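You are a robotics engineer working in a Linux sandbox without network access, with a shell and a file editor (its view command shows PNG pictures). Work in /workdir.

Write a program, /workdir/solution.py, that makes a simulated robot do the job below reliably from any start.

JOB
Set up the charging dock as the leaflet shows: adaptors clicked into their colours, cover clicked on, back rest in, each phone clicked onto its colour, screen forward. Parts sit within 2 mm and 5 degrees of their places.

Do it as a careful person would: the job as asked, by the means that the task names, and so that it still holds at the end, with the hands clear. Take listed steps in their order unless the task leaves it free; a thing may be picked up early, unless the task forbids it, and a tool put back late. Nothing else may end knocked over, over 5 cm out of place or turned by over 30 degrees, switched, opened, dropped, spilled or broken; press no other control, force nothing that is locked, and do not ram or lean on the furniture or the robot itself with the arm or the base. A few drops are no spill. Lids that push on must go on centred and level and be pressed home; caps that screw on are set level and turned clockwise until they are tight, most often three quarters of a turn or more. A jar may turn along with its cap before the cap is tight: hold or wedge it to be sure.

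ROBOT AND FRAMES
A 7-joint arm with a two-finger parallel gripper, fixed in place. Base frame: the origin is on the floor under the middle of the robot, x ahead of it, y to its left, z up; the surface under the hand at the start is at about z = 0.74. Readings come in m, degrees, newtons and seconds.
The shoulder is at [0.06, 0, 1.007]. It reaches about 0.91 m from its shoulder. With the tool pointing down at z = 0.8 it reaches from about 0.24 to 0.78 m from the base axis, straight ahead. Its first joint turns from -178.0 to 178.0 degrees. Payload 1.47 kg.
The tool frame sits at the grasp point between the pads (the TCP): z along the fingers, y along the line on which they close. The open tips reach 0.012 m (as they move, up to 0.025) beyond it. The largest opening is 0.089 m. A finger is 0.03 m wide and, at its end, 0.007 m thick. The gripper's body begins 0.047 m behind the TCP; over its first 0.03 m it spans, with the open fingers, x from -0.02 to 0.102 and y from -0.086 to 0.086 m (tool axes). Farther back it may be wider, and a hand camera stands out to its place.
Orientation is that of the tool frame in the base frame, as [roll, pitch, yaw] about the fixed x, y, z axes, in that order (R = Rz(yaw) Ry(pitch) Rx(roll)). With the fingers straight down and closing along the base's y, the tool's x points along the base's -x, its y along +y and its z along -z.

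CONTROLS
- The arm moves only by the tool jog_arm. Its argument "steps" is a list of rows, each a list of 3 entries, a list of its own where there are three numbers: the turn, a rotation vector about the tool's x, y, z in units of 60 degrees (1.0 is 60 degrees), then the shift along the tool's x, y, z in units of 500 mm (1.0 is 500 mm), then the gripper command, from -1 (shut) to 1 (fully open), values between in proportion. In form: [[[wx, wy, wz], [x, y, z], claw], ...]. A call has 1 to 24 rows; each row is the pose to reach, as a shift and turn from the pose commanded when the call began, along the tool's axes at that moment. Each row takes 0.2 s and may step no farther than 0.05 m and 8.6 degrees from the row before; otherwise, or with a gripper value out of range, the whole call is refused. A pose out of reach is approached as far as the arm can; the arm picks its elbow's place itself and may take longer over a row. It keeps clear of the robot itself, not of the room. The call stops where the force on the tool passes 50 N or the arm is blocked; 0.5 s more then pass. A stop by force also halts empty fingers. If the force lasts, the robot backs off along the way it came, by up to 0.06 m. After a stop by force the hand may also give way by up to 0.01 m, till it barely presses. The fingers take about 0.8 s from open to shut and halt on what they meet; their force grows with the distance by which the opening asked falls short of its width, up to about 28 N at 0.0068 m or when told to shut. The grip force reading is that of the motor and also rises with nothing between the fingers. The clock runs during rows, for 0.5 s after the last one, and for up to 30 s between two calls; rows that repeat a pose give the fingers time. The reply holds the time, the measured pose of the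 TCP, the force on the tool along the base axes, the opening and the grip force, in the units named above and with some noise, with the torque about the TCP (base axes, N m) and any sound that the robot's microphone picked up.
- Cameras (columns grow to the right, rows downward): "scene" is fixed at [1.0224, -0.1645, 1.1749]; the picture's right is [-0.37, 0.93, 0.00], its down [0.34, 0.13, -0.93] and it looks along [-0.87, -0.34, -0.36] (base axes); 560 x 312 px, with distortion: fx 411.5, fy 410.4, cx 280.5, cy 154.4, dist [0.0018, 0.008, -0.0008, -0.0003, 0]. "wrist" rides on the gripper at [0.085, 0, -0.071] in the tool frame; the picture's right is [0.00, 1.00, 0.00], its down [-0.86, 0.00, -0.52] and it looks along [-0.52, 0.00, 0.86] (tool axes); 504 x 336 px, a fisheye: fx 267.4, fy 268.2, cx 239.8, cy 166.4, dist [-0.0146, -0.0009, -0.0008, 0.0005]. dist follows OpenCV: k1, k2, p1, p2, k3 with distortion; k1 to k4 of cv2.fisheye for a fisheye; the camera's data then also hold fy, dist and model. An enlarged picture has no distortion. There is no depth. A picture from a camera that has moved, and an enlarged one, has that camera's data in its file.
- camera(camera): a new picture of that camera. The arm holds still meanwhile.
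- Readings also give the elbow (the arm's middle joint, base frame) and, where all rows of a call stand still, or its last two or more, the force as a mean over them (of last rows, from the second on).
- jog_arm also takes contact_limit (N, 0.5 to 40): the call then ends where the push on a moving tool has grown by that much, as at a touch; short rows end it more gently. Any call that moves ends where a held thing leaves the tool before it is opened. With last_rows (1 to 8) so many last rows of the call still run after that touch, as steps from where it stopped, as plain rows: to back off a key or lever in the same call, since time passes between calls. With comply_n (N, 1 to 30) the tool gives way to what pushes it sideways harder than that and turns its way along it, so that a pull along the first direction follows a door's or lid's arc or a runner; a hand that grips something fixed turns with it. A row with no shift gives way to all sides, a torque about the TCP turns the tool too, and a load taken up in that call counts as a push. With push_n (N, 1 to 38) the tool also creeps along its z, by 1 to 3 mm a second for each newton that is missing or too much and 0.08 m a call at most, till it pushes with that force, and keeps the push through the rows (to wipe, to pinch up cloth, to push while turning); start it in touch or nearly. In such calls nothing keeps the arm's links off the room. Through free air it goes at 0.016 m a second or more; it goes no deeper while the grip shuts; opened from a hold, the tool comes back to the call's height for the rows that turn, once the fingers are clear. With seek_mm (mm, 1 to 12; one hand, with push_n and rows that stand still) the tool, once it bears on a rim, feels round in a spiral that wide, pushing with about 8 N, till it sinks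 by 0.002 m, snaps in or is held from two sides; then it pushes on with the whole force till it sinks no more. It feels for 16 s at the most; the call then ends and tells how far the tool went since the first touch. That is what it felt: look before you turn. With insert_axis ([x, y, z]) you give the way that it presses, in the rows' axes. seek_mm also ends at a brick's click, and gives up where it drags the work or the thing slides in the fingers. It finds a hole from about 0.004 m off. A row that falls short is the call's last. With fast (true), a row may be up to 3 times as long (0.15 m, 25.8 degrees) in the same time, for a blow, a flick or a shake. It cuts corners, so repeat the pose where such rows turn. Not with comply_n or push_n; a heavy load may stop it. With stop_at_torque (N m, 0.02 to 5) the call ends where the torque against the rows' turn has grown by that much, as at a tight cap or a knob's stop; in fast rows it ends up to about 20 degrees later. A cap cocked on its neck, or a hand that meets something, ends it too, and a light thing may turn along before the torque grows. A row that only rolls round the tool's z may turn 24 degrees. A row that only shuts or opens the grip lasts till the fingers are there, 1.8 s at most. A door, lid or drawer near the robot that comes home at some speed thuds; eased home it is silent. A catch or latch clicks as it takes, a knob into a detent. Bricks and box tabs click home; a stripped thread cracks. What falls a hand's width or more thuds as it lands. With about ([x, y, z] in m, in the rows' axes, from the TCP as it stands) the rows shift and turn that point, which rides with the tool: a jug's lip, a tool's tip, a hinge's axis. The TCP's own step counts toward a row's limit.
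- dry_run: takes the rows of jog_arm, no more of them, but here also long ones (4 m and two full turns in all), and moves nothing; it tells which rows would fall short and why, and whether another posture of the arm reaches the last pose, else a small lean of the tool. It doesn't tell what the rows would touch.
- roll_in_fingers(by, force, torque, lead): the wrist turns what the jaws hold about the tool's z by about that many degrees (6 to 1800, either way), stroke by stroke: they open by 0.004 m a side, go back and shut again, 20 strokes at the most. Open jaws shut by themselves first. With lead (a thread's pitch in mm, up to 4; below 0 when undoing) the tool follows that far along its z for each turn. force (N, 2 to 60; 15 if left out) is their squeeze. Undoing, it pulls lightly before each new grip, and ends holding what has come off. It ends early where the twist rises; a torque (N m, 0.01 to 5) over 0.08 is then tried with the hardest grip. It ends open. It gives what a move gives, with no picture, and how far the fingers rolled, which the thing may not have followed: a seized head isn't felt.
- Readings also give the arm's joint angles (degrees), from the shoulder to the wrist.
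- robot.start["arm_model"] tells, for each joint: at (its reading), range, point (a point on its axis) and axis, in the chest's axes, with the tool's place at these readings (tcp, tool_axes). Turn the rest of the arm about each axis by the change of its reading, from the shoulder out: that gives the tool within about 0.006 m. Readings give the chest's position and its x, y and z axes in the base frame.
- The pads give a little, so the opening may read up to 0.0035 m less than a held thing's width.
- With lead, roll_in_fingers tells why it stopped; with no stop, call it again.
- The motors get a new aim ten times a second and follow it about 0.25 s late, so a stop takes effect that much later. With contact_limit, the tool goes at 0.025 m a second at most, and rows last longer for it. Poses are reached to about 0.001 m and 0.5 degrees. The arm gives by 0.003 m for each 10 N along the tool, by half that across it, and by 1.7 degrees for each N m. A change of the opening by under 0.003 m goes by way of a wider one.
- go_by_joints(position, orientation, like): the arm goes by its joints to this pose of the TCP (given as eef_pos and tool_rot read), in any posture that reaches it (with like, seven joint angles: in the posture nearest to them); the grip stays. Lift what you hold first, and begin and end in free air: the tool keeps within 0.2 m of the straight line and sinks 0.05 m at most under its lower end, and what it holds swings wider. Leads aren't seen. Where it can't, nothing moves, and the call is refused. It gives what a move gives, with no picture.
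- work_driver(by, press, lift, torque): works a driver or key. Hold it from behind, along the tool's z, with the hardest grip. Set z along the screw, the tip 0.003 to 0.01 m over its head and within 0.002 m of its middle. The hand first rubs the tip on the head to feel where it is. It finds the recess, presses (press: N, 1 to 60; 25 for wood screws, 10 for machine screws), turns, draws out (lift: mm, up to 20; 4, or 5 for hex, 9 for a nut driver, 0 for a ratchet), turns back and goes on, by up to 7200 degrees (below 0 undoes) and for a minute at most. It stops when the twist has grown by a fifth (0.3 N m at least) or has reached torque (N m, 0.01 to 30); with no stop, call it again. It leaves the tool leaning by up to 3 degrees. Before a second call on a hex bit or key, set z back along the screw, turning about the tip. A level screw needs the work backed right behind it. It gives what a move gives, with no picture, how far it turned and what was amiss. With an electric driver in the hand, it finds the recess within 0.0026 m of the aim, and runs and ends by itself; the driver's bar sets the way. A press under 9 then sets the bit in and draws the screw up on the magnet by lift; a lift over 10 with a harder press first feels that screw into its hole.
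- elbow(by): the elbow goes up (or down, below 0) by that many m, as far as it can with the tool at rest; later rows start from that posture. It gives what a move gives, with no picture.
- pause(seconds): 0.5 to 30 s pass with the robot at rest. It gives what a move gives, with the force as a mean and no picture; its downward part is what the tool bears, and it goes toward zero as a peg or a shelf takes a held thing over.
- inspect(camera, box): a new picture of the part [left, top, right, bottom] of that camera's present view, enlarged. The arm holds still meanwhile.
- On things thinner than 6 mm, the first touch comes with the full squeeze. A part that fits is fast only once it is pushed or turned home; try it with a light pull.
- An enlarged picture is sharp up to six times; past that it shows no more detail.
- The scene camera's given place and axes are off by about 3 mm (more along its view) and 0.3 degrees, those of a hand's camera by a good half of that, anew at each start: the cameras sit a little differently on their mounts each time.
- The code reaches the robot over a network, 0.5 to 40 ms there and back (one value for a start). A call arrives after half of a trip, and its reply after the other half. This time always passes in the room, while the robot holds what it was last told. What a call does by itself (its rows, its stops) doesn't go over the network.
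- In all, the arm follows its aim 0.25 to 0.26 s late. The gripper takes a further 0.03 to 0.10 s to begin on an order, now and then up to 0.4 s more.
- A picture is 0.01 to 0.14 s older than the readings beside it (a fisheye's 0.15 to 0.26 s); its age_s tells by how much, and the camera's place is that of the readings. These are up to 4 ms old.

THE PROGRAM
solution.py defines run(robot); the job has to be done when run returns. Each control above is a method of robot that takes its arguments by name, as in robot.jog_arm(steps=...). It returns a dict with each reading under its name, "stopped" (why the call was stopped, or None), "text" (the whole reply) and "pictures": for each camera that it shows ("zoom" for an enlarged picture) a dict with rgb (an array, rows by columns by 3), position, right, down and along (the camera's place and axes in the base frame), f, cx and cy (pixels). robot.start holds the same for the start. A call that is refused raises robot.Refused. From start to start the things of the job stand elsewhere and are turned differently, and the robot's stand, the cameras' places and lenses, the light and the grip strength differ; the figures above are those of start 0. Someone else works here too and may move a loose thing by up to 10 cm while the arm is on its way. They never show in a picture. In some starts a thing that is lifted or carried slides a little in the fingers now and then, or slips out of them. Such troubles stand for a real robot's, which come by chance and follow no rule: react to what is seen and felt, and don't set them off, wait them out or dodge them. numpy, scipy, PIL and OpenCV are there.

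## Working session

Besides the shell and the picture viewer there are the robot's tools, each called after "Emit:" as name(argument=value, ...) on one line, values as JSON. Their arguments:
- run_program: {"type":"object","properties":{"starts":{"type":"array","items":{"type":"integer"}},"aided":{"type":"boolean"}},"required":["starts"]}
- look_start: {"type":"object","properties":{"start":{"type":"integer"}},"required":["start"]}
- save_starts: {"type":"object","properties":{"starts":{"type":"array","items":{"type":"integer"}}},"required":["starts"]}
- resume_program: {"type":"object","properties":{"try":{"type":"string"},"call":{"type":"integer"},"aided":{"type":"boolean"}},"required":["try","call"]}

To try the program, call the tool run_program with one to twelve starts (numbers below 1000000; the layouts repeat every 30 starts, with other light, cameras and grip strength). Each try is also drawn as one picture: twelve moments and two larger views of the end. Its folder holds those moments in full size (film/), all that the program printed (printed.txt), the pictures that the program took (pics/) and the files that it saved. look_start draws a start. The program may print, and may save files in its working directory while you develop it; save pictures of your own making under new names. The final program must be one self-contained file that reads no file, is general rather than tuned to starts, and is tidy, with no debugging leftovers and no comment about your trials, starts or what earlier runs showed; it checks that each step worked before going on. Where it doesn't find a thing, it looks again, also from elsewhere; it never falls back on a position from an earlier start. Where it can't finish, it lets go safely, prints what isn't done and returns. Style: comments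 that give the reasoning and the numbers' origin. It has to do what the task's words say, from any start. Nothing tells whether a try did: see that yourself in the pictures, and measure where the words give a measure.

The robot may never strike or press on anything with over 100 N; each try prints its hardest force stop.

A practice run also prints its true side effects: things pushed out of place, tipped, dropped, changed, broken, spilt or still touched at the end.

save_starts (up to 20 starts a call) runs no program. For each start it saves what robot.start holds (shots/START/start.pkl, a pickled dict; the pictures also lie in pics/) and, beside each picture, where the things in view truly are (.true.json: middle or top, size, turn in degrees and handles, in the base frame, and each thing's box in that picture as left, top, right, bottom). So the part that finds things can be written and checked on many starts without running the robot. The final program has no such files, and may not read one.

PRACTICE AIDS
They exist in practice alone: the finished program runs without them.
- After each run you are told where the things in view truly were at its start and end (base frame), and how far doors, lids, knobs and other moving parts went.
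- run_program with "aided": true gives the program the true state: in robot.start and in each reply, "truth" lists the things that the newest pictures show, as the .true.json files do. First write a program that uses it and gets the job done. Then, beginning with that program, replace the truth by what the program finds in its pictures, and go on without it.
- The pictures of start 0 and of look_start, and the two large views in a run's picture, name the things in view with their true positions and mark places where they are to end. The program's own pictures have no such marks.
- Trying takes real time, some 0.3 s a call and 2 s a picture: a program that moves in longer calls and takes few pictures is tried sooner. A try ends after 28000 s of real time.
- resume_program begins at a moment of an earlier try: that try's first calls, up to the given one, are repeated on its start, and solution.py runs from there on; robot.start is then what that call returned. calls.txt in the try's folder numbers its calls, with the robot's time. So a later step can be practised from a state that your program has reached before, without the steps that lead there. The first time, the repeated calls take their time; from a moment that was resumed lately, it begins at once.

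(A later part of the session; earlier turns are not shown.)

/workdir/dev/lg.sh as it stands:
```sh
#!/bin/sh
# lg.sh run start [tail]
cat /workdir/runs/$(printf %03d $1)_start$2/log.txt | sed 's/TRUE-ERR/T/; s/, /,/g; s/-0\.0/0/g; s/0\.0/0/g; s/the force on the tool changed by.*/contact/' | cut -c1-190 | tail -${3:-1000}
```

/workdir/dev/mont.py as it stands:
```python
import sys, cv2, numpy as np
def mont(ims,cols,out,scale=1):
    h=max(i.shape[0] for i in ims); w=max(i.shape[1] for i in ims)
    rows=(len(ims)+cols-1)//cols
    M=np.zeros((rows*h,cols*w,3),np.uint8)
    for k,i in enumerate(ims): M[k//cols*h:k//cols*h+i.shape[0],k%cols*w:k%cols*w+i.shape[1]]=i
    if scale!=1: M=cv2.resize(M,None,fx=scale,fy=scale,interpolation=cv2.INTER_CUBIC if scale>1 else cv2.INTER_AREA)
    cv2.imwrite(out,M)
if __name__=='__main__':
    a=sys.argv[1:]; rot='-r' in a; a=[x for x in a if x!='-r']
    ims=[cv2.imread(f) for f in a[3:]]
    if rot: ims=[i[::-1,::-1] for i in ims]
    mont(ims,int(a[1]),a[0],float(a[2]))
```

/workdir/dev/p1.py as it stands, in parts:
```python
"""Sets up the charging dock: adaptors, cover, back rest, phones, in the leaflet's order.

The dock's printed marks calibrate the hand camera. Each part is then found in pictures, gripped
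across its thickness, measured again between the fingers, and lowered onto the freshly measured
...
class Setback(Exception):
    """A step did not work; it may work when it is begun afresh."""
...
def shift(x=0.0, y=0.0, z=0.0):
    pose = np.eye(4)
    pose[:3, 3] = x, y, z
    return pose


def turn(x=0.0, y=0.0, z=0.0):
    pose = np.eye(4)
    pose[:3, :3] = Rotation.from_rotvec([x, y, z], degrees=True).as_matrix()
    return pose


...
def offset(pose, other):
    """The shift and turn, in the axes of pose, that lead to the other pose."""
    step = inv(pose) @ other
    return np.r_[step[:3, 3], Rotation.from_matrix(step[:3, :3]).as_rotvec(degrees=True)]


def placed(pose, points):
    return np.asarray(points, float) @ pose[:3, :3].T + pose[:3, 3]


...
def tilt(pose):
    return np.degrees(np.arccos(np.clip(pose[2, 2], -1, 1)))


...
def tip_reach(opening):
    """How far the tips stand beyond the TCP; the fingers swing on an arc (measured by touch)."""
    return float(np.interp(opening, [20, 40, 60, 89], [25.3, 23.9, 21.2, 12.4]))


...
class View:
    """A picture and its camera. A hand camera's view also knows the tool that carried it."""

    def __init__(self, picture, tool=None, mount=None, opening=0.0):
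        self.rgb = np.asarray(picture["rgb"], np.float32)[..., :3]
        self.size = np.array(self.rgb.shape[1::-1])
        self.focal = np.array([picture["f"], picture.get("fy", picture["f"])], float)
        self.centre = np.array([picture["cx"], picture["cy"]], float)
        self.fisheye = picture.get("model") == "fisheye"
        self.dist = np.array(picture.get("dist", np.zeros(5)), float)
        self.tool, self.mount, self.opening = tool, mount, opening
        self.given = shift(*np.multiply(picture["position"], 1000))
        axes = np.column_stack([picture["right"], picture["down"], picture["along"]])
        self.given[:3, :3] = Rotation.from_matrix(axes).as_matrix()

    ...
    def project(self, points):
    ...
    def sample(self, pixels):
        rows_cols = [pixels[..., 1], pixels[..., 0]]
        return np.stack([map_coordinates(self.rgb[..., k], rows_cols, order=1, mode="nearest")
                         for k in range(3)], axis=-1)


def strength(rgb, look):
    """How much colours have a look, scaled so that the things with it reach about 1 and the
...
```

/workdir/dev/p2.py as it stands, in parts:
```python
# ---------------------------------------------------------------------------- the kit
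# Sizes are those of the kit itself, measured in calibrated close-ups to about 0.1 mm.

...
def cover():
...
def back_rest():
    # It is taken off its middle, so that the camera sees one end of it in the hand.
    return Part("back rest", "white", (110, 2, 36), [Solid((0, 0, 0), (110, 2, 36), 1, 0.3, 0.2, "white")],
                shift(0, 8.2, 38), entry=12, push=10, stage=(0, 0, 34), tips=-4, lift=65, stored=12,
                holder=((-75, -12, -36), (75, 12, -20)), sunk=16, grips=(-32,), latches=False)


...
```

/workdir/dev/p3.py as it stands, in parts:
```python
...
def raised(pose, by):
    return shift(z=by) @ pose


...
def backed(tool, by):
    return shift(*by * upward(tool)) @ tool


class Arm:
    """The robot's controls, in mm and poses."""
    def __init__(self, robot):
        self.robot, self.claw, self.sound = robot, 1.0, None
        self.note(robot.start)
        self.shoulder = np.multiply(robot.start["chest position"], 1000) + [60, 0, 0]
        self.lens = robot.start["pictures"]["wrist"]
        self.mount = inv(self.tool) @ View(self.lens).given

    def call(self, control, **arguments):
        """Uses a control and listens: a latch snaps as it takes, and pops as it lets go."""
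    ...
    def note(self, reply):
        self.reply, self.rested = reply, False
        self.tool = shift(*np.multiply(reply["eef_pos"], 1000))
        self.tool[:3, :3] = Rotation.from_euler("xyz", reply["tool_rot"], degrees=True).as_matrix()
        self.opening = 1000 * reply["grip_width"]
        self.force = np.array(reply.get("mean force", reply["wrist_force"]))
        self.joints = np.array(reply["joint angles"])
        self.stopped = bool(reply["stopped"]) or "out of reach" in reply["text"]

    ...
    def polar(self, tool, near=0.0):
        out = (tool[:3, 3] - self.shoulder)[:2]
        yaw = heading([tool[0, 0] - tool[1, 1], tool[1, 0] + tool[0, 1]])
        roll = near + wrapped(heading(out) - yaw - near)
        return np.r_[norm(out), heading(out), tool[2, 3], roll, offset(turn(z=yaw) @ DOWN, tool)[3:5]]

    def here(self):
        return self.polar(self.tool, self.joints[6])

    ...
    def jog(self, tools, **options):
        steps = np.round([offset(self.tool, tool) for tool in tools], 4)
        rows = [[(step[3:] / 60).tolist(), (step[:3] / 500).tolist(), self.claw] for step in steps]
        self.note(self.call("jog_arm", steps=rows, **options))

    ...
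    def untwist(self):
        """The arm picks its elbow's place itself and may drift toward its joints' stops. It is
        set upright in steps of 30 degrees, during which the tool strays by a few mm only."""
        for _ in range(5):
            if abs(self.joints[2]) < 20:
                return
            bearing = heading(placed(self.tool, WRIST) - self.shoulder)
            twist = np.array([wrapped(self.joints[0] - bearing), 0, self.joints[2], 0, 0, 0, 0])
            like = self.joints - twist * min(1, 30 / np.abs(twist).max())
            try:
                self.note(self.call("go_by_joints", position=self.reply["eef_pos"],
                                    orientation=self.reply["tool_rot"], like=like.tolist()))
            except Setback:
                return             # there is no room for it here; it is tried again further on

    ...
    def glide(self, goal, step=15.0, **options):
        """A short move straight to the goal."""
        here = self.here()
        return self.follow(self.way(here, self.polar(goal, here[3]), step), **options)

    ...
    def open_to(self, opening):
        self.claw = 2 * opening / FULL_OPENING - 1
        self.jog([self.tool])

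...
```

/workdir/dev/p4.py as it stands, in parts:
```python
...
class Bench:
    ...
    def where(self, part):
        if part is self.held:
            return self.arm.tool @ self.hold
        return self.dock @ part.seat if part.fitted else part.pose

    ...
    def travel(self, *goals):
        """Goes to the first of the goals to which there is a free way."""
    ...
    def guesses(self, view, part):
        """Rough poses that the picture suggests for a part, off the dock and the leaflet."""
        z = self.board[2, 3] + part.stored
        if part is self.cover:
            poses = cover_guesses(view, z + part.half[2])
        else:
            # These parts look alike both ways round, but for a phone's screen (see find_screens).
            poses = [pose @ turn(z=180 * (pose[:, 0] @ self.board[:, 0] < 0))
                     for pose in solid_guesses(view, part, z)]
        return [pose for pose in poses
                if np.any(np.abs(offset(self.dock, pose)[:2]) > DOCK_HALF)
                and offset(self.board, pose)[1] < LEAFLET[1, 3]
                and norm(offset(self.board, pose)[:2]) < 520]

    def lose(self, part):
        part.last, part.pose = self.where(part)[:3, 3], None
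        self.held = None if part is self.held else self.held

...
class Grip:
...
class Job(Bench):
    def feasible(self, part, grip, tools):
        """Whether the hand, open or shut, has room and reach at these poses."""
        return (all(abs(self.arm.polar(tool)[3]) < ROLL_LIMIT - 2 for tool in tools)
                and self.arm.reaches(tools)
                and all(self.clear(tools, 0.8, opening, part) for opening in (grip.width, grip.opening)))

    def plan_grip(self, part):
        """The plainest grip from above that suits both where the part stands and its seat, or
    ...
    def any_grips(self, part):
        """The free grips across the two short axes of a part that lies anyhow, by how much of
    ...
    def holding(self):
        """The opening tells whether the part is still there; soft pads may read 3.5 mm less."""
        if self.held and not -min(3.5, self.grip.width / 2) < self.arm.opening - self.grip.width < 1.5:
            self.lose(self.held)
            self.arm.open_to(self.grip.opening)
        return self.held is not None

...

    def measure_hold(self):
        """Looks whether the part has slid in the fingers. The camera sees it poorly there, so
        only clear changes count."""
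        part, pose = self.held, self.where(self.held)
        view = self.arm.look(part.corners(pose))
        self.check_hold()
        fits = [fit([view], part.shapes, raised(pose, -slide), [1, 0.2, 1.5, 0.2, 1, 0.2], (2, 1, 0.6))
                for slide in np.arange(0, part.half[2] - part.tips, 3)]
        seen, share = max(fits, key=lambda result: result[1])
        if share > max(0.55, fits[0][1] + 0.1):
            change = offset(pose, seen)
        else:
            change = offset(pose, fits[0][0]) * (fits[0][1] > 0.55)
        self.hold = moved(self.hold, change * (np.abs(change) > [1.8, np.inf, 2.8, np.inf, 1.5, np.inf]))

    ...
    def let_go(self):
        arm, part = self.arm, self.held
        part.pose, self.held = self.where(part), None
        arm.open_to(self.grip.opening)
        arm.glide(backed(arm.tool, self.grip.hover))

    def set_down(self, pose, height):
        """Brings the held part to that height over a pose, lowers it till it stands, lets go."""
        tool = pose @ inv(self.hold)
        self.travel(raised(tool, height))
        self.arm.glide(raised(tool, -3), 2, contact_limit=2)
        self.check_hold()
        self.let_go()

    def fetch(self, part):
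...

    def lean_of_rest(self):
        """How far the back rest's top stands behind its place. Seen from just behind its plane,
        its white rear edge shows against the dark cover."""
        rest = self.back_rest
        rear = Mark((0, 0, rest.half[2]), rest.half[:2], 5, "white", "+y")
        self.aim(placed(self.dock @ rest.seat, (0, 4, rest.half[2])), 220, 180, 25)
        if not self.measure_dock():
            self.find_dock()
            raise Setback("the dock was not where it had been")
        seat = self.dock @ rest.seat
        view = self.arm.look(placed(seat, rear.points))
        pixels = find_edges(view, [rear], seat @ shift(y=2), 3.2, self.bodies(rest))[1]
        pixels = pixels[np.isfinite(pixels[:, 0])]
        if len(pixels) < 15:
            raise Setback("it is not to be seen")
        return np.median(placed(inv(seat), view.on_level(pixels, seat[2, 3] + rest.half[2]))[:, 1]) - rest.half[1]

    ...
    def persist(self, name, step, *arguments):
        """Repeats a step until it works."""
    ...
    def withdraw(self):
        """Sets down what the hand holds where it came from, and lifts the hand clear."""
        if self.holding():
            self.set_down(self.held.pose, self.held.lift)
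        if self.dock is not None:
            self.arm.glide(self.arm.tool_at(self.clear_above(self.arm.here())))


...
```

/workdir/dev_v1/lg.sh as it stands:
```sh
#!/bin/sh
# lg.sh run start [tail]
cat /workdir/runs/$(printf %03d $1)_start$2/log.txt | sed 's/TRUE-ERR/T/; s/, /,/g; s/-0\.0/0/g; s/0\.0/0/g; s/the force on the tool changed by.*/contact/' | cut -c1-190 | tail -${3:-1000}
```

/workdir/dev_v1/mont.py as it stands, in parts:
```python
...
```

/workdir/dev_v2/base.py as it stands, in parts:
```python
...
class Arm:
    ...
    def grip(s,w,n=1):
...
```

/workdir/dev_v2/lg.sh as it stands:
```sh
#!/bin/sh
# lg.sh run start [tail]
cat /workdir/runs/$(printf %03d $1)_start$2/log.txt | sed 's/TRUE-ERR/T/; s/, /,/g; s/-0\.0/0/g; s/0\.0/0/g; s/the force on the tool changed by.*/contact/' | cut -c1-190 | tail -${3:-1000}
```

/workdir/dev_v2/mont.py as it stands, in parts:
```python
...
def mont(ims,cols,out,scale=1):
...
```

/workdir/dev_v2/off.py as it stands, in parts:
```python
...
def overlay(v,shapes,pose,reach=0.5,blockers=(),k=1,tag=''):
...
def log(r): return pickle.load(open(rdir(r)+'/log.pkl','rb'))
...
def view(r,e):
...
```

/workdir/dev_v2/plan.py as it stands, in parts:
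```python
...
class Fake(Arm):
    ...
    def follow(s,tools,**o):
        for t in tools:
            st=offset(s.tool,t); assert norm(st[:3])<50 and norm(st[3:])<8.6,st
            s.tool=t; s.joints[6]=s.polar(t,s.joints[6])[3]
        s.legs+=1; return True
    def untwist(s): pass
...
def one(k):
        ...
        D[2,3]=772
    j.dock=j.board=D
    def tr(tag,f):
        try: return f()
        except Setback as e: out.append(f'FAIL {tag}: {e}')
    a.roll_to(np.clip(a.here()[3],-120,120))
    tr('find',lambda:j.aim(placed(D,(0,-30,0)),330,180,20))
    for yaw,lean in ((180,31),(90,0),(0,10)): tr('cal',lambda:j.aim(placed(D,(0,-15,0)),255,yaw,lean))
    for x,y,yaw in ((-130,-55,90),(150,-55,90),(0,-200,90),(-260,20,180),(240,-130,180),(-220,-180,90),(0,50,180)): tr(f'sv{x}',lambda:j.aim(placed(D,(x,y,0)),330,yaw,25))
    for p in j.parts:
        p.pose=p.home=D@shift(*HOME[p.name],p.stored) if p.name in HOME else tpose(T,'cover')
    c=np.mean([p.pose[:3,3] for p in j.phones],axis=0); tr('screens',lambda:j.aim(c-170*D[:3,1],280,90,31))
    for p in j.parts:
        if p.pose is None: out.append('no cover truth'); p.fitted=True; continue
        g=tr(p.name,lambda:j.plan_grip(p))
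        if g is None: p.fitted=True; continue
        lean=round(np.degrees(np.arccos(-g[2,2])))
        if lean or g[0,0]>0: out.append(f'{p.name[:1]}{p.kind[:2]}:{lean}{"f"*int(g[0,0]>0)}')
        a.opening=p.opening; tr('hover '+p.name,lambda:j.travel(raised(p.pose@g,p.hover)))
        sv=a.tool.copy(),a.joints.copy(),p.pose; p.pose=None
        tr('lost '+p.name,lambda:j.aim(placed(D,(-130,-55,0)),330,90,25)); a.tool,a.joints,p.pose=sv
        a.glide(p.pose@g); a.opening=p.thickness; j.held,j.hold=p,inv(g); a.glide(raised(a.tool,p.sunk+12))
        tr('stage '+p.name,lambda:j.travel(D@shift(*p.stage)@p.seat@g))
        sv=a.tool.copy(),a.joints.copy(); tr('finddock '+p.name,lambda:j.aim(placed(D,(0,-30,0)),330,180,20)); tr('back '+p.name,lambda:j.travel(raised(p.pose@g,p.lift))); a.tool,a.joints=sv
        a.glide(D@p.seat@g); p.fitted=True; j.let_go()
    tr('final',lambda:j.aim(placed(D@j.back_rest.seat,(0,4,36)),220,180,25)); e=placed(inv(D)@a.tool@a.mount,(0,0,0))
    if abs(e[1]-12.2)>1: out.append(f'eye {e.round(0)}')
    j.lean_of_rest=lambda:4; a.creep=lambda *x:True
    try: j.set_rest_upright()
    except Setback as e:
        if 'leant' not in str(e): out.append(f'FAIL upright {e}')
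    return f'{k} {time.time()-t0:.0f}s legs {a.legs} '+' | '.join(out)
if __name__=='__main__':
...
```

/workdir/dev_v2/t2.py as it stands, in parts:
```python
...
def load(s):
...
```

```bash
cd /workdir; python3 - <<'E'
def sub(f,a,b,n=1):
    s=open(f'/workdir/dev/{f}.py').read(); assert s.count(a)>=1,(f,a); assert n!=1 or s.count(a)==1,(f,a,s.count(a)); open(f'/workdir/dev/{f}.py','w').write(s.replace(a,b))
sub('p4','''        if self.holding():
            self.set_down(self.held.pose, self.held.lift)
''','''        if self.holding() and self.held.fitted:
            self.let_go()
        elif self.held:
            self.set_down(self.held.pose, self.held.lift)
''')
E
cat > dev/hooks.py <<'E'


# ============================ development hooks (not in the final file)
import pickle, time, traceback, sys, base64, copy
np.set_printoptions(precision=1, suppress=True, linewidth=170, legacy='1.25')
_T={}; _LOG=[]; _J=[None]; _N=[0]; _t0=time.time(); _LOOKS=[]; _SNAP={}; _LOC=[]; _STATE=None; _SCRIPT=None; _FAKE={}
def _tt(name):
    for n,t in _T.items():
        if all(w in n for w in name.replace('dark cover','cover').split()) and not (name=='dock' and ('cover' in n or 'leaf' in n)): return t
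def _tp(name):
    t=_tt(name)
    if t is None: return None,None
    P=shift(*np.multiply(t['centre'],1000.))@turn(z=t['yaw'])
    if 'adaptor' in name and t['tilt']<10: P=P@shift(z=3)
    if name=='dock': P=P@shift(z=12)
    return P,t['tilt']
def _vs(name,pose):
    P,tl=_tp(name)
    if P is None or pose is None: return ''
    if tl>10:
        c=placed(pose,(0,0,-3 if 'adaptor' in name else 0))
        return f'TRUE-ERR {(_J[0].board[:3,:3].T@(c-P[:3,3])).round(1).tolist()} tilt {tl} vs {tilt(pose):.0f}'
    return f'TRUE-ERR {offset(P,pose).round(1).tolist()} tilt {tl}'
def _loc(pose):
    b=_J[0].board
    return None if pose is None or b is None else offset(b,pose).round(1).tolist()
def _snap():
    j=_J[0]
    if j is None: return
    a=j.arm
    return dict(mount=a.mount,claw=a.claw,lens={k:v for k,v in a.lens.items() if k!='rgb'},dock=j.dock,board=j.board,calibrated=j.calibrated,hold=j.hold,
        held=j.held and j.held.name,grip=j.grip and dict(j.grip.__dict__),
        parts={p.name:dict(fitted=p.fitted,pose=p.pose,home=p.home,last=p.last,attempts=p.attempts,grip=p.grip and dict(p.grip.__dict__)) for p in j.parts})
class _Robot:
    def __init__(s,r): s.r=r; s.start=dict(r.start); s.Refused=r.Refused; s.truth(r.start)
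    def truth(s,rep):
        for t in rep.get('truth') or []: _T[t['name']]=t
    def __getattr__(s,n):
        f=getattr(s.r,n)
        def g(**k):
            _SNAP[_N[0]]=_snap()
            try: rep=f(**k)
            except s.Refused as e: _N[0]+=1; print(f'    [{_N[0]}] REFUSED',n,str(e)[:100]); raise
            _N[0]+=1; s.truth(rep)
            if k.get('camera')=='scene': _LOOKS.append(dict(n=_N[0],view={'fisheye':False},board=None,truth={}))
            ex=[l for l in rep['text'].split('\n') if l.startswith(('heard','stopped')) or 'out of reach' in l or 'seek' in l or 'left' in l]
            if n=='go_by_joints': print(f'    [{_N[0]}] untwist',_Robot.last['joint angles'] if hasattr(_Robot,'last') else '','->',rep['joint angles'])
            if ex: print(f'    [{_N[0]}]',*[e[:110] for e in ex])
            if 'elbow' in rep: _Robot.last=rep
            if 'left the tool' in rep['text'] and _J[0].held:
                j=_J[0]; p=j.held; print('SLIP',p.name,'from',_loc(p.pose)[:2],'hand at',_loc(toolof(rep)@j.hold)[:3],'call',_N[0]); _peek(p)
            return rep
        return g
def _peek(p):
    if _T:
        _J[0].arm.call('camera',camera='scene'); print('   now at',_loc(_tp(p.name)[0]),_tp(p.name)[1])
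_fit=fit
def fit(views,shapes,guess,spread,reaches,blockers=()):
    pose,share=_fit(views,shapes,guess,spread,reaches,blockers)
    name=next((p.name for p in _J[0].parts if p.shapes is shapes or p.shapes[0] is shapes[0]),'dock'); v=views[-1]
    who=sys._getframe(1).f_code.co_name
    if who=='<genexpr>': _LOC[-1]['fits'].append((pose,share)); return pose,share
    if who not in ('measure_hold','<listcomp>'): print(f'  [{_N[0]}] {who} {name} share {share:.2f} d',offset(guess,pose).round(1).tolist(),_vs(name,pose))
    meta={k:x for k,x in v.__dict__.items() if k!='rgb'}
    _LOG.append(dict(n=_N[0],who=who,name=name,view=meta,guess=guess,pose=pose,share=share,spread=spread,reaches=reaches,blockers=list(blockers),true=_tp(name),nshapes=len(shapes)))
    return pose,share
_attitude=attitude
def attitude(part,sightings,centre,blockers):
    t0=time.process_time()
    _LOC.append(dict(n=_N[0],name=part.name,ns=[v.n for v,_ in sightings],outlines=[o for _,o in sightings],centre=centre,blockers=blockers,fits=[],true=_tt(part.name)))
    pose=_LOC[-1]['pose']=_attitude(part,sightings,centre,blockers)
    print(f'[{_N[0]}] LOCATED {part.name} views',_LOC[-1]['ns'],_loc(pose),'shares',sorted((round(float(f[1]),2) for f in _LOC[-1]['fits']),reverse=True)[:4],_vs(part.name,pose),f'{time.process_time()-t0:.0f}s')
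    return pose
def _wrap(cls,n,after=None,before=None):
    f=getattr(cls,n)
    def g(s,*a,**k):
        if before: before(s,*a,**k)
        r=f(s,*a,**k)
        if after: after(s,r,*a,**k)
        return r
    setattr(cls,n,g)
_wrap(Job,'__init__',lambda s,r,*a:_J.__setitem__(0,s))
def _lk(s,v,*a): v.n=_N[0]; _V[0]=v; _LOOKS.append(dict(n=_N[0],view={k:x for k,x in v.__dict__.items() if k!='rgb'},board=_J[0].board,truth=dict(_T)))
_V=[None]; _wrap(Arm,'look',_lk)
_wrap(Job,'calibrate',lambda s,r:print(f'[{_N[0]}] calibrated',offset(inv(toolof0(s))@View(s.arm.lens).given,s.arm.mount).round(2).tolist(),_vs('dock',s.dock)))
def toolof0(s): return toolof(s.arm.robot.start)
def toolof(st):
    T=shift(*np.multiply(st['eef_pos'],1000)); T[:3,:3]=Rotation.from_euler('xyz',st['tool_rot'],degrees=True).as_matrix(); return T
def _gr(s,p,g):
    t=s.where(p)@g.tool
    print(f'[{_N[0]}] PICK {p.name}',_loc(s.where(p)),'tips',placed(g.tool,(0,0,tip_reach(g.width))).round(0).tolist(),'w',g.width,g.opening,'polar',s.arm.polar(t).round(0).tolist(),*(('goal',_loc(g.goal),s.arm.polar(g.goal@g.tool).round(0).tolist()) if g.goal is not None else ()))
_wrap(Job,'grasp',before=_gr)
_wrap(Job,'insert',before=lambda s,p:print(f'[{_N[0]}] PLACE {p.name} w {s.arm.opening:.1f}'))
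_wrap(Job,'set_down',before=lambda s,*a:print(f'[{_N[0]}] SETDOWN w {s.arm.opening:.1f}'))
def _ends(s,r,*a,**k):
    L=_Robot.last; p=s.arm.here()
    if abs(p[3]-s.arm.joints[6])>40 or abs(s.arm.joints[2])>30: print(f'    [{_N[0]}] posture',L['joint angles'],L['elbow'],p.round(0).tolist())
_wrap(Job,'travel',_ends)
def _nud(s,r,by):
    j=_J[0]
    if j.held: print(f'    [{_N[0]}] nudge',np.round(by,1).tolist(),'off',offset(j.dock@j.held.seat,j.where(j.held)).round(1).tolist(),'F',(j.dock[:3,:3].T@s.force).round(1).tolist())
_wrap(Arm,'nudge',_nud)
_wrap(Arm,'creep',lambda s,r,g,st,p:print(f'    [{_N[0]}] creep',r,(_J[0].dock[:3,:3].T@(placed(s.tool,p)-placed(g,p))).round(1).tolist(),offset(g,s.tool)[3:].round(1).tolist()))
_H=[None]
def _mh(s,r):
    p=s.held; es=[e for e in _LOG if e['n']==_N[0]]; old=s.arm.tool@_H[0]; b=max(es,key=lambda e:e['share'])
    print(f'  [{_N[0]}] hold {p.name}',[int(100*e['share']) for e in es],'best',offset(old,b['pose']).round(1).tolist(),'used',offset(_H[0],s.hold).round(1).tolist(),_vs(p.name,s.where(p)))
    if norm(offset(_H[0],s.hold))>0.1: print('slide',p.name,offset(_H[0],s.hold).round(1).tolist(),_vs(p.name,s.where(p)))
_wrap(Job,'measure_hold',_mh,lambda s:_H.__setitem__(0,s.hold))
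_wrap(Job,'lean_of_rest',lambda s,r:print(f'[{_N[0]}] lean {r:.1f}',_vs('back rest',s.dock@s.back_rest.seat)) or print(f'lean {r:.1f}'))
def _fs(s,r,ps):
    if ps:
        v=_V[0]
        print(f'[{_N[0]}] screens',[(round(float(np.median(strength(v.sample(v.project(placed(p.pose,[(x,-5.3,z) for x in (-16,0,16) for z in (0,12,24,36)]))),p.colour))),2),round(_loc(p.pose)[5])) for p in ps])
_wrap(Job,'find_screens',_fs)
_follow=Arm.follow
def _fake_follow(s,tools,**o):
    """_FAKE[name] = mm carried across before the fingers let it fall."""
    j=_J[0]; p=j.held
    if p and p.name in _FAKE and not o:
        far=[k for k,t in enumerate(tools) if norm((t@j.hold-p.pose)[:2,3])>_FAKE[p.name]]
        if far:
            k=max(far[0]-1,0); del _FAKE[p.name]
            if k>1: _follow(s,tools[:k-1])
            rest=list(tools[max(k-1,0):k+3]); steps=np.round([offset(s.tool,t) for t in rest],4)
            s.note(s.call('jog_arm',steps=[[(d[3:]/60).tolist(),(d[:3]/500).tolist(),2*(j.grip.width+6)/89-1 if i else -1] for i,d in enumerate(steps)]))
            print('FAKE',p.name,'hand at',_loc(s.tool@j.hold)[:3],'call',_N[0]); s.jog([raised(s.tool,15)]); s.open_to(0); _peek(p); s.stopped=True
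            return False
    return _follow(s,tools,**o)
Arm.follow=_fake_follow
def _resume(robot):
    S=pickle.loads(base64.b64decode(_STATE)); _N[0]=S['n']
    robot.start.update(robot.pause(seconds=0.5)); robot.start['chest position']=[0,0,1.007]
    robot.start['pictures']={'wrist':dict(S['lens'],rgb=np.zeros((336,504,3)))}
    j=Job(Arm(robot)); j.arm.mount,j.arm.claw=S['mount'],S['claw']
    j.dock,j.board,j.calibrated,j.hold=S['dock'],S['board'],S['calibrated'],S['hold']; j.grip=S['grip'] and Grip(**S['grip'])
    for p in j.parts:
        p.__dict__.update(S['parts'][p.name]); p.grip=p.grip and Grip(**p.grip)
        if p.name==S['held']: j.held=p
    return j
def _rest_of_job(j):
    for p in j.parts:
        if not p.fitted: j.persist(p.name,j.install,p); j.persist(p.name,j.mend,p.kind)
    j.persist('rest',j.set_rest_upright); j.persist('phones',j.mend,'phone'); j.withdraw()
_run=run
def run(robot):
    out=sys.stdout; sys.stdout=open('log.txt','w',buffering=1); robot=_Robot(robot)
    try:
        if _STATE: (_SCRIPT or _rest_of_job)(_resume(robot))
        elif _SCRIPT:
            j=Job(Arm(robot)); j.persist('dock',j.calibrate); j.persist('survey',j.survey,j.parts); _SCRIPT(j)
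        else: _run(robot)
    except Exception: traceback.print_exc(file=sys.stdout)
    finally:
        _SNAP[_N[0]]=_snap()
        pickle.dump(dict(fits=_LOG,looks=_LOOKS,snap=_SNAP,loc=_LOC),open('log.pkl','wb')); print('calls',_N[0],'real',round(time.time()-_t0))
        sys.stdout.close(); sys.stdout=out; print(*[l for l in open('log.txt') if l[0] not in ' [' or 'now at' in l][-12:],sep='')
E
cat > dev/build.sh <<'E'
#!/bin/sh
# build.sh [dev [script.py|-] [RUNsSTART:call]]
cd /workdir/dev; cat p1.py p2.py p3.py p4.py > ../solution.py
[ "$1" = dev ] && cat hooks.py >> ../solution.py
[ -n "$2" -a "$2" != - ] && cat $2 >> ../solution.py
[ -n "$3" ] && python3 - "$3" >> ../solution.py <<'P'
import sys,base64
exec(open('/workdir/dev/off.py').read())
r,n=sys.argv[1].split(':'); S=dict(log(r)['snap'][int(n)],n=int(n)); print('_STATE=%r'%base64.b64encode(pickle.dumps(S)))
P
python3 -c "exec(open('/workdir/solution.py').read())" && wc -l ../solution.py
E
python3 - <<'E'
s=open('/workdir/dev/plan.py').read()
s=s.replace("(0,-200,90),(-260,20,180),(240,-130,180),(-220,-180,90)","(0,-200,180),(-260,20,180),(240,-130,180),(-220,-180,180)").replace("280,90,31","280,180,31")
s=s.replace("""        g=tr(p.name,lambda:j.plan_grip(p))
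        if g is None: p.fitted=True; continue
""","""        G=j.plan_grip(p)
        if G is None: out.append('NOGRIP '+p.name); p.fitted=True; continue
        g=G.tool; j.grip=G
""").replace("p.opening","G.opening").replace("p.hover","G.hover").replace("p.thickness","G.width")
s=s.replace("s.legs+=1; return True","s.legs+=1; s.near=min(getattr(s,'near',999),s.polar(s.tool)[0]); return True").replace("legs {a.legs} ","legs {a.legs} r {a.near:.0f} ")
open('/workdir/dev/plan.py','w').write(s)
E
OMP_NUM_THREADS=1 python3 dev/plan.py
```

```text
0 3s legs 134 r 349 rad:30 | bad:10 | wba:0f
1 3s legs 134 r 368 rad:20
2 3s legs 134 r 340 
3 2s legs 133 r 316 
4 2s legs 134 r 357 rad:20
5 2s legs 134 r 341 
6 2s legs 136 r 367 rad:20 | wba:0f
7 2s legs 131 r 365 rad:10
8 3s legs 139 r 329 
9 2s legs 132 r 360 rad:20
10 3s legs 133 r 369 rad:20
11 2s legs 136 r 322 rad:30 | bad:10 | wba:0f
12 3s legs 133 r 379 rad:25 | bad:10 | wba:0f
13 3s legs 133 r 356 rad:20
14 2s legs 136 r 333 rad:10
15 4s legs 132 r 370 rad:20 | dco:0f
16 3s legs 133 r 352 rad:10
17 4s legs 133 r 339 rad:25 | bad:10 | dco:0f | wba:0f
18 3s legs 129 r 344 rad:10 | dco:10
19 5s legs 133 r 402 rad:25 | bad:10 | wba:0f
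20 3s legs 133 r 357 rad:20
21 3s legs 134 r 359 rad:20
22 3s legs 133 r 377 rad:10
23 3s legs 133 r 339 
24 3s legs 136 r 369 rad:20
25 3s legs 132 r 364 rad:10 | dco:25
26 3s legs 132 r 360 rad:30 | bad:10 | wba:0f
27 3s legs 133 r 340 dco:0f
28 4s legs 138 r 306 rad:20
29 2s legs 134 r 358 rad:20
```

```bash
cd /workdir
cat > dev/drop.py <<'E'

def _ready(j,p):
    """the recovery, up to the moment where the part is held for its seat"""
    j.arm.rest()
    if not j.holding(): j.fetch(p)
    j.arm.glide(raised(j.arm.tool,p.sunk+12),8)
    if j.grip.goal is not None:
        j.set_down(j.grip.goal,20); j.lose(p); raise Setback('set right')
def _drops(j,trials):
    for name,at,by in trials:
        p=next(q for q in j.parts if q.name==name)
        if j.held is not None and j.held is not p: j.set_down(j.held.home,j.held.lift)
        j.persist(name,_ready,j,p)
        j.travel(j.board@shift(*at)@turn(*by)@inv(j.hold))
        j.arm.open_to(j.grip.width+25); j.arm.glide(backed(j.arm.tool,40)); print('DROP',name,at,by,'call',_N[0]); _peek(p); j.lose(p)
        j.persist(name,_ready,j,p); j.measure_hold(); print('READY call',_N[0])
E
cat dev/drop.py > dev/script.py; cat >> dev/script.py <<'E'
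def _SCRIPT(j):
    _drops(j,[('red adaptor',(-60,-90,22),(25,0,20)),('red adaptor',(-20,-100,22),(0,30,-30)),('red adaptor',(-70,-25,36),(25,0,0)),
              ('red phone',(0,-200,60),(15,0,10)),('red phone',(0,-200,60),(-15,0,-20))])
E
sh dev/build.sh dev script.py
```

```text
1529 ../solution.py
```

Emit:
run_program(starts=[2], aided=true)

```text
start 2: the program ran to its end; ended at 592 s after 508 calls; force stops 0; side effects: none; picture: runs/030_start2/film.png
truly, at the start (base frame, m): white back rest middle [0.2, -0.646, 0.784], turned 180.0 degrees; red adaptor middle [0.415, -0.598, 0.766], turned 180.0 degrees; green adaptor middle [0.415, -0.478, 0.766], turned 180.0 degrees; blue adaptor middle [0.415, -0.538, 0.766], turned 180.0 degrees; dark dock cover middle [0.188, -0.376, 0.752], turned -11.0 degrees; red cased phone middle [-0.069, -0.616, 0.812], turned 180.0 degrees; green cased phone middle [0.005, -0.46, 0.812], turned 180.0 degrees; blue cased phone middle [-0.032, -0.538, 0.812], turned 180.0 degrees
truly, at the end (base frame, m): white back rest middle [0.2, -0.646, 0.784], turned -180.0 degrees; red adaptor middle [0.314, -0.299, 0.744], turned 90.0 degrees; green adaptor middle [0.415, -0.478, 0.766], turned -180.0 degrees; blue adaptor middle [0.415, -0.538, 0.766], turned -180.0 degrees; dark dock cover middle [0.132, -0.305, 0.747], turned -9.0 degrees; red cased phone middle [-0.069, -0.616, 0.812], turned -180.0 degrees; blue cased phone middle [-0.032, -0.538, 0.812], turned -180.0 degrees; grey work board middle [0.2, -0.538, 0.755], turned -180.0 degrees; white charging dock middle [0.2, -0.548, 0.76], turned -180.0 degrees
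red adaptor, attempt 2: set right
red adaptor, attempt 3: set right
red adaptor, attempt 4: set right
red adaptor, attempt 5: set right
red adaptor, attempt 6: set right
red adaptor, attempt 7: set right
red adaptor, attempt 8: set right
red adaptor, attempt 9: set right
red adaptor, attempt 10: set right
Traceback (most recent call last):
<run_path>.Setback: red adaptor: no success in 10 attempts
calls 508 real 671
```

```bash
cd /workdir; sh dev/lg.sh 30 2 | grep -v "nudge\|measure \|measure_dock\|creep True\|untwist" | head -70
```

```text
[18] calibrated [-0.1,-0.78,0.78,01,05,09] T [0.1,-0.2,-0.2,0,0,-0.1] tilt 0
[41] screens [(09,1),(-0.19,0),(02,0)]
[41] PICK red adaptor [-214.8,49.9,-3.0,0,0,-0.1] tips [0,0,-5.0] w 8.0 24.0 polar [695.0,-59.0,789.0,-59.0,0,0]
DROP red adaptor (-60,-90,22) (25,0,20) call 59
   now at [-58.0,-60.9,-19.8,0,0,-28.9] 90
    [67] posture [-69.1,-13.7,-10.2,146.2,39.2,47.8,-105.8] [0449,0148,1.3031] [391.0,-66.0,907.0,-66.0,0,31.0]
[82] LOCATED red adaptor views [66,71,76,82] None shares [0.45,0.45,0.44,0.44]  2s
red adaptor,attempt 1: it is not to be seen
    [130] posture [-82.9,-13.2,2.8,145.9,43.1,49.7,-109.4] [0616,0151,1.3073] [391.0,-66.0,905.0,-66.0,0,31.0]
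[144] LOCATED red adaptor views [129,134,139,144] [-56.2,-58.7,-19.3,-84.9,24.4,-20.9] shares [0.55,0.55,0.44,0.44] T [0.3,-0.4,0.4] tilt 90 vs 88 2s
[144] PICK red adaptor [-56.2,-58.7,-19.3,-84.9,24.4,-20.9] tips [0,1.0,-15.0] w 18.0 25.0 polar [517.0,-67.0,776.0,52.0,3.0,0] goal [-110,-250,-28.0,-69.3,69.3,-69.3] [399.0,-48.0,768.0,132
[157] SETDOWN w 18.0
    [160] stopped in row 11: contact
red adaptor,attempt 2: set right
[188] LOCATED red adaptor views [173,178,183,188] [-110.3,-249.7,-27.1,-68.5,67.1,-71.1] shares [0.45,0.45,0.35,0.35] T [0.3,0.3,0.6] tilt 90 vs 88 2s
[188] PICK red adaptor [-110.3,-249.7,-27.1,-68.5,67.1,-71.1] tips [0,1.0,0] w 18.0 34.0 polar [390,-50,769.0,130,-1.0,0] goal [-110,-250,-28.0,-69.3,69.3,-69.3] [389.0,-50,768.0,130,0,-2.0]
[198] SETDOWN w 18.0
    [201] stopped in row 12: contact
red adaptor,attempt 3: set right
[228] LOCATED red adaptor views [213,218,223,228] [-110.2,-249.4,-27.1,-68.8,67.5,-69.7] shares [0.52,0.52,0.37,0.37] T [-0.6,-0.4,0.6] tilt 90 vs 89 2s
[228] PICK red adaptor [-110.2,-249.4,-27.1,-68.8,67.5,-69.7] tips [0,3.0,-7.0] w 18.0 34.0 polar [394.0,-49.0,767.0,130,0,0] goal [-110,-250,-28.0,-69.3,69.3,-69.3] [393.0,-49.0,766.0,131.0
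[239] SETDOWN w 17.9
    [241] stopped in row 12: contact
red adaptor,attempt 4: set right
[275] LOCATED red adaptor views [254,259,269,275] [-111.6,-249.6,-27.3,-69.2,68.6,-69.8] shares [0.57,0.57,0.37,0.37] T [0,-0.5,0.5] tilt 90 vs 89 2s
[275] PICK red adaptor [-111.6,-249.6,-27.3,-69.2,68.6,-69.8] tips [0,3.0,0] w 18.0 34.0 polar [391.0,-50,767.0,130,0,0] goal [-110,-250,-28.0,-69.3,69.3,-69.3] [389.0,-50,766.0,130,0,-1.0]
[287] SETDOWN w 18.0
    [290] stopped in row 12: contact
red adaptor,attempt 5: set right
[318] LOCATED red adaptor views [303,308,313,318] [-110.7,-250.2,-27.1,-68.0,68.4,-70] shares [0.6,0.6,0.4,0.4] T [-0.1,-0.2,0.7] tilt 90 vs 89 2s
[318] PICK red adaptor [-110.7,-250.2,-27.1,-68.0,68.4,-70] tips [0,1.0,0] w 18.0 34.0 polar [390,-50,769.0,130,0,0] goal [-110,-250,-28.0,-69.3,69.3,-69.3] [389.0,-50,768.0,130,0,-1.0]
[330] SETDOWN w 18.1
    [332] stopped in row 12: contact
red adaptor,attempt 6: set right
[360] LOCATED red adaptor views [345,350,355,360] [-111.9,-249.2,-27.9,-69.1,70,-69.1] shares [0.53,0.53,0.26,0.26] T [-0.3,-0.2,0] tilt 90 vs 90 2s
[360] PICK red adaptor [-111.9,-249.2,-27.9,-69.1,70,-69.1] tips [0,3.0,0] w 18.0 34.0 polar [391.0,-50,766.0,131.0,0,0] goal [-110,-250,-28.0,-69.3,69.3,-69.3] [389.0,-50,766.0,130,0,0]
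[371] SETDOWN w 17.8
    [374] stopped in row 13: contact
red adaptor,attempt 7: set right
[401] LOCATED red adaptor views [386,391,396,401] [-110.7,-249.3,-27.3,-70.3,68.0,-70.8] shares [0.46,0.46,0.32,0.32] T [0,-0.2,0.5] tilt 90 vs 90 2s
[401] PICK red adaptor [-110.7,-249.3,-27.3,-70.3,68.0,-70.8] tips [0,3.0,0] w 18.0 34.0 polar [391.0,-50,767.0,130,-2.0,0] goal [-110,-250,-28.0,-69.3,69.3,-69.3] [389.0,-50,766.0,130,0,0]
[413] SETDOWN w 18.1
    [416] stopped in row 12: contact
red adaptor,attempt 8: set right
[445] LOCATED red adaptor views [429,434,439,445] [-110.7,-249.1,-27.3,-68.2,68.8,-69.7] shares [0.45,0.45,0.29,0.29] T [-0.1,-0.1,0.5] tilt 90 vs 89 2s
[445] PICK red adaptor [-110.7,-249.1,-27.3,-68.2,68.8,-69.7] tips [0,3.0,-7.0] w 18.0 34.0 polar [395.0,-49.0,767.0,131.0,0,0] goal [-110,-250,-28.0,-69.3,69.3,-69.3] [394.0,-49.0,766.0,131
[458] SETDOWN w 17.9
    [460] stopped in row 11: contact
red adaptor,attempt 9: set right
[489] LOCATED red adaptor views [473,478,483,489] [-110,-250.4,-26.9,-69.0,66.2,-71.3] shares [0.51,0.51,0.37,0.37] T [-0.4,-0.4,0.8] tilt 90 vs 88 2s
[489] PICK red adaptor [-110,-250.4,-26.9,-69.0,66.2,-71.3] tips [0,1.0,0] w 18.0 34.0 polar [390,-50,769.0,130,-2.0,0] goal [-110,-250,-28.0,-69.3,69.3,-69.3] [389.0,-50,768.0,130,0,-2.0]
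[503] SETDOWN w 18.0
    [506] stopped in row 11: contact
red adaptor,attempt 10: set right
Traceback (most recent call last):
  File "solution.py",line 1504,in run
    j=Job(Arm(robot)); j.persist('dock',j.calibrate); j.persist('survey',j.survey,j.parts); _SCRIPT(j)
                                                                                            ~~~~~~~^^^
  File "solution.py",line 1528,in _SCRIPT
    _drops(j,[('red adaptor',(-60,-90,22),(25,0,20)),('red adaptor',(-20,-100,22),(0,30,-30)),('red adaptor',(-70,-25,36),(25,0,0)),
    ~~~~~~^^^^^^^^^^^^^^^^^^^^^^^^^^^^^^^^^^^^^^^^^^^^^^^^^^^^^^^^^^^^^^^^^^^^^^^^^^^^^^^^^^^^^^^^^^^^^^^^^^^^^^^^^^^^^^^^^^^^^^^^^^
  File "solution.py",line 1526,in _drops
    j.persist(name,_ready,j,p); j.measure_hold(); print('READY call',_N[0])
    ~~~~~~~~~^^^^^^^^^^^^^^^^^
  File "solution.py",line 1322,in persist
    raise Setback(f"{name}: no success in {TRIES} attempts")
<run_path>.Setback: red adaptor: no success in 10 attempts
calls 508 real 671
```

```bash
cd /workdir; cat >> dev/off.py <<'E'
class Fake(Arm):
    def __init__(s,st):
        s.note(st); s.shoulder=np.multiply(st['chest position'],1000)+[60,0,0]; s.lens=st['pictures']['wrist']; s.mount=inv(s.tool)@View(s.lens).given; s.legs=0
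    def follow(s,tools,**o):
        for t in tools:
            st=offset(s.tool,t); assert norm(st[:3])<50 and norm(st[3:])<8.6,st
            s.tool=t; s.joints[6]=s.polar(t,s.joints[6])[3]
        s.legs+=1; s.near=min(getattr(s,'near',999),s.polar(s.tool)[0]); return True
    def untwist(s): pass
    def open_to(s,o): s.opening=o
def job(r,n):
    import copy
    S=copy.deepcopy(log(r)['snap'][n]); j=Job(Fake(pickle.load(open(f'/workdir/shots/{int(r.split("s")[1])%30}/start.pkl','rb')))); j.arm.mount=S['mount']
    j.dock,j.board,j.calibrated,j.hold=S['dock'],S['board'],S['calibrated'],S['hold']; j.grip=S['grip'] and Grip(**S['grip'])
    for p in j.parts:
        p.__dict__.update(S['parts'][p.name]); p.grip=p.grip and Grip(**p.grip)
        if p.name==S['held']: j.held=p
    return j
def views_of(r,ns):
    L={l['n']:l for l in log(r)['looks']}; return [view(r,L[n]) for n in ns]
E
python3 - <<'E'
exec(open('/workdir/dev/off.py').read())
j=job('30s2',318); p=j.parts[0]; print(offset(j.board,j.cover.pose))
t=time.time(); gs=j.any_grips(p); print(len(gs),time.time()-t)
from collections import Counter
print(Counter((round(j.arm.polar(p.pose@g.tool)[3],-1),round(j.arm.polar(p.pose@g.tool)[5],-1)) for g in gs))
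e=log('30s2')['loc']; ims=[]
for k in (0,5):
    vs=views_of('30s2',e[k]['ns']); pose=max(e[k]['fits'],key=lambda f:f[1])[0]
    for v in vs: ims.append(overlay(v,[*p.shapes,*p.telltales],pose,.7,e[k]['blockers']))
mont(ims,4,'/workdir/dev/a.png',0.7)
E
```

```text
[  12.5  -173.14  -20.86   -0.42   -6.45  168.74]
258 2.0837931632995605
Counter({(130.0, -0.0): 60, (-50.0, 0.0): 60, (130.0, -10.0): 22, (-50.0, 10.0): 22, (130.0, 10.0): 20, (-50.0, -10.0): 20, (130.0, 40.0): 14, (130.0, 30.0): 14, (-50.0, -30.0): 14, (130.0, 60.0): 12})
```

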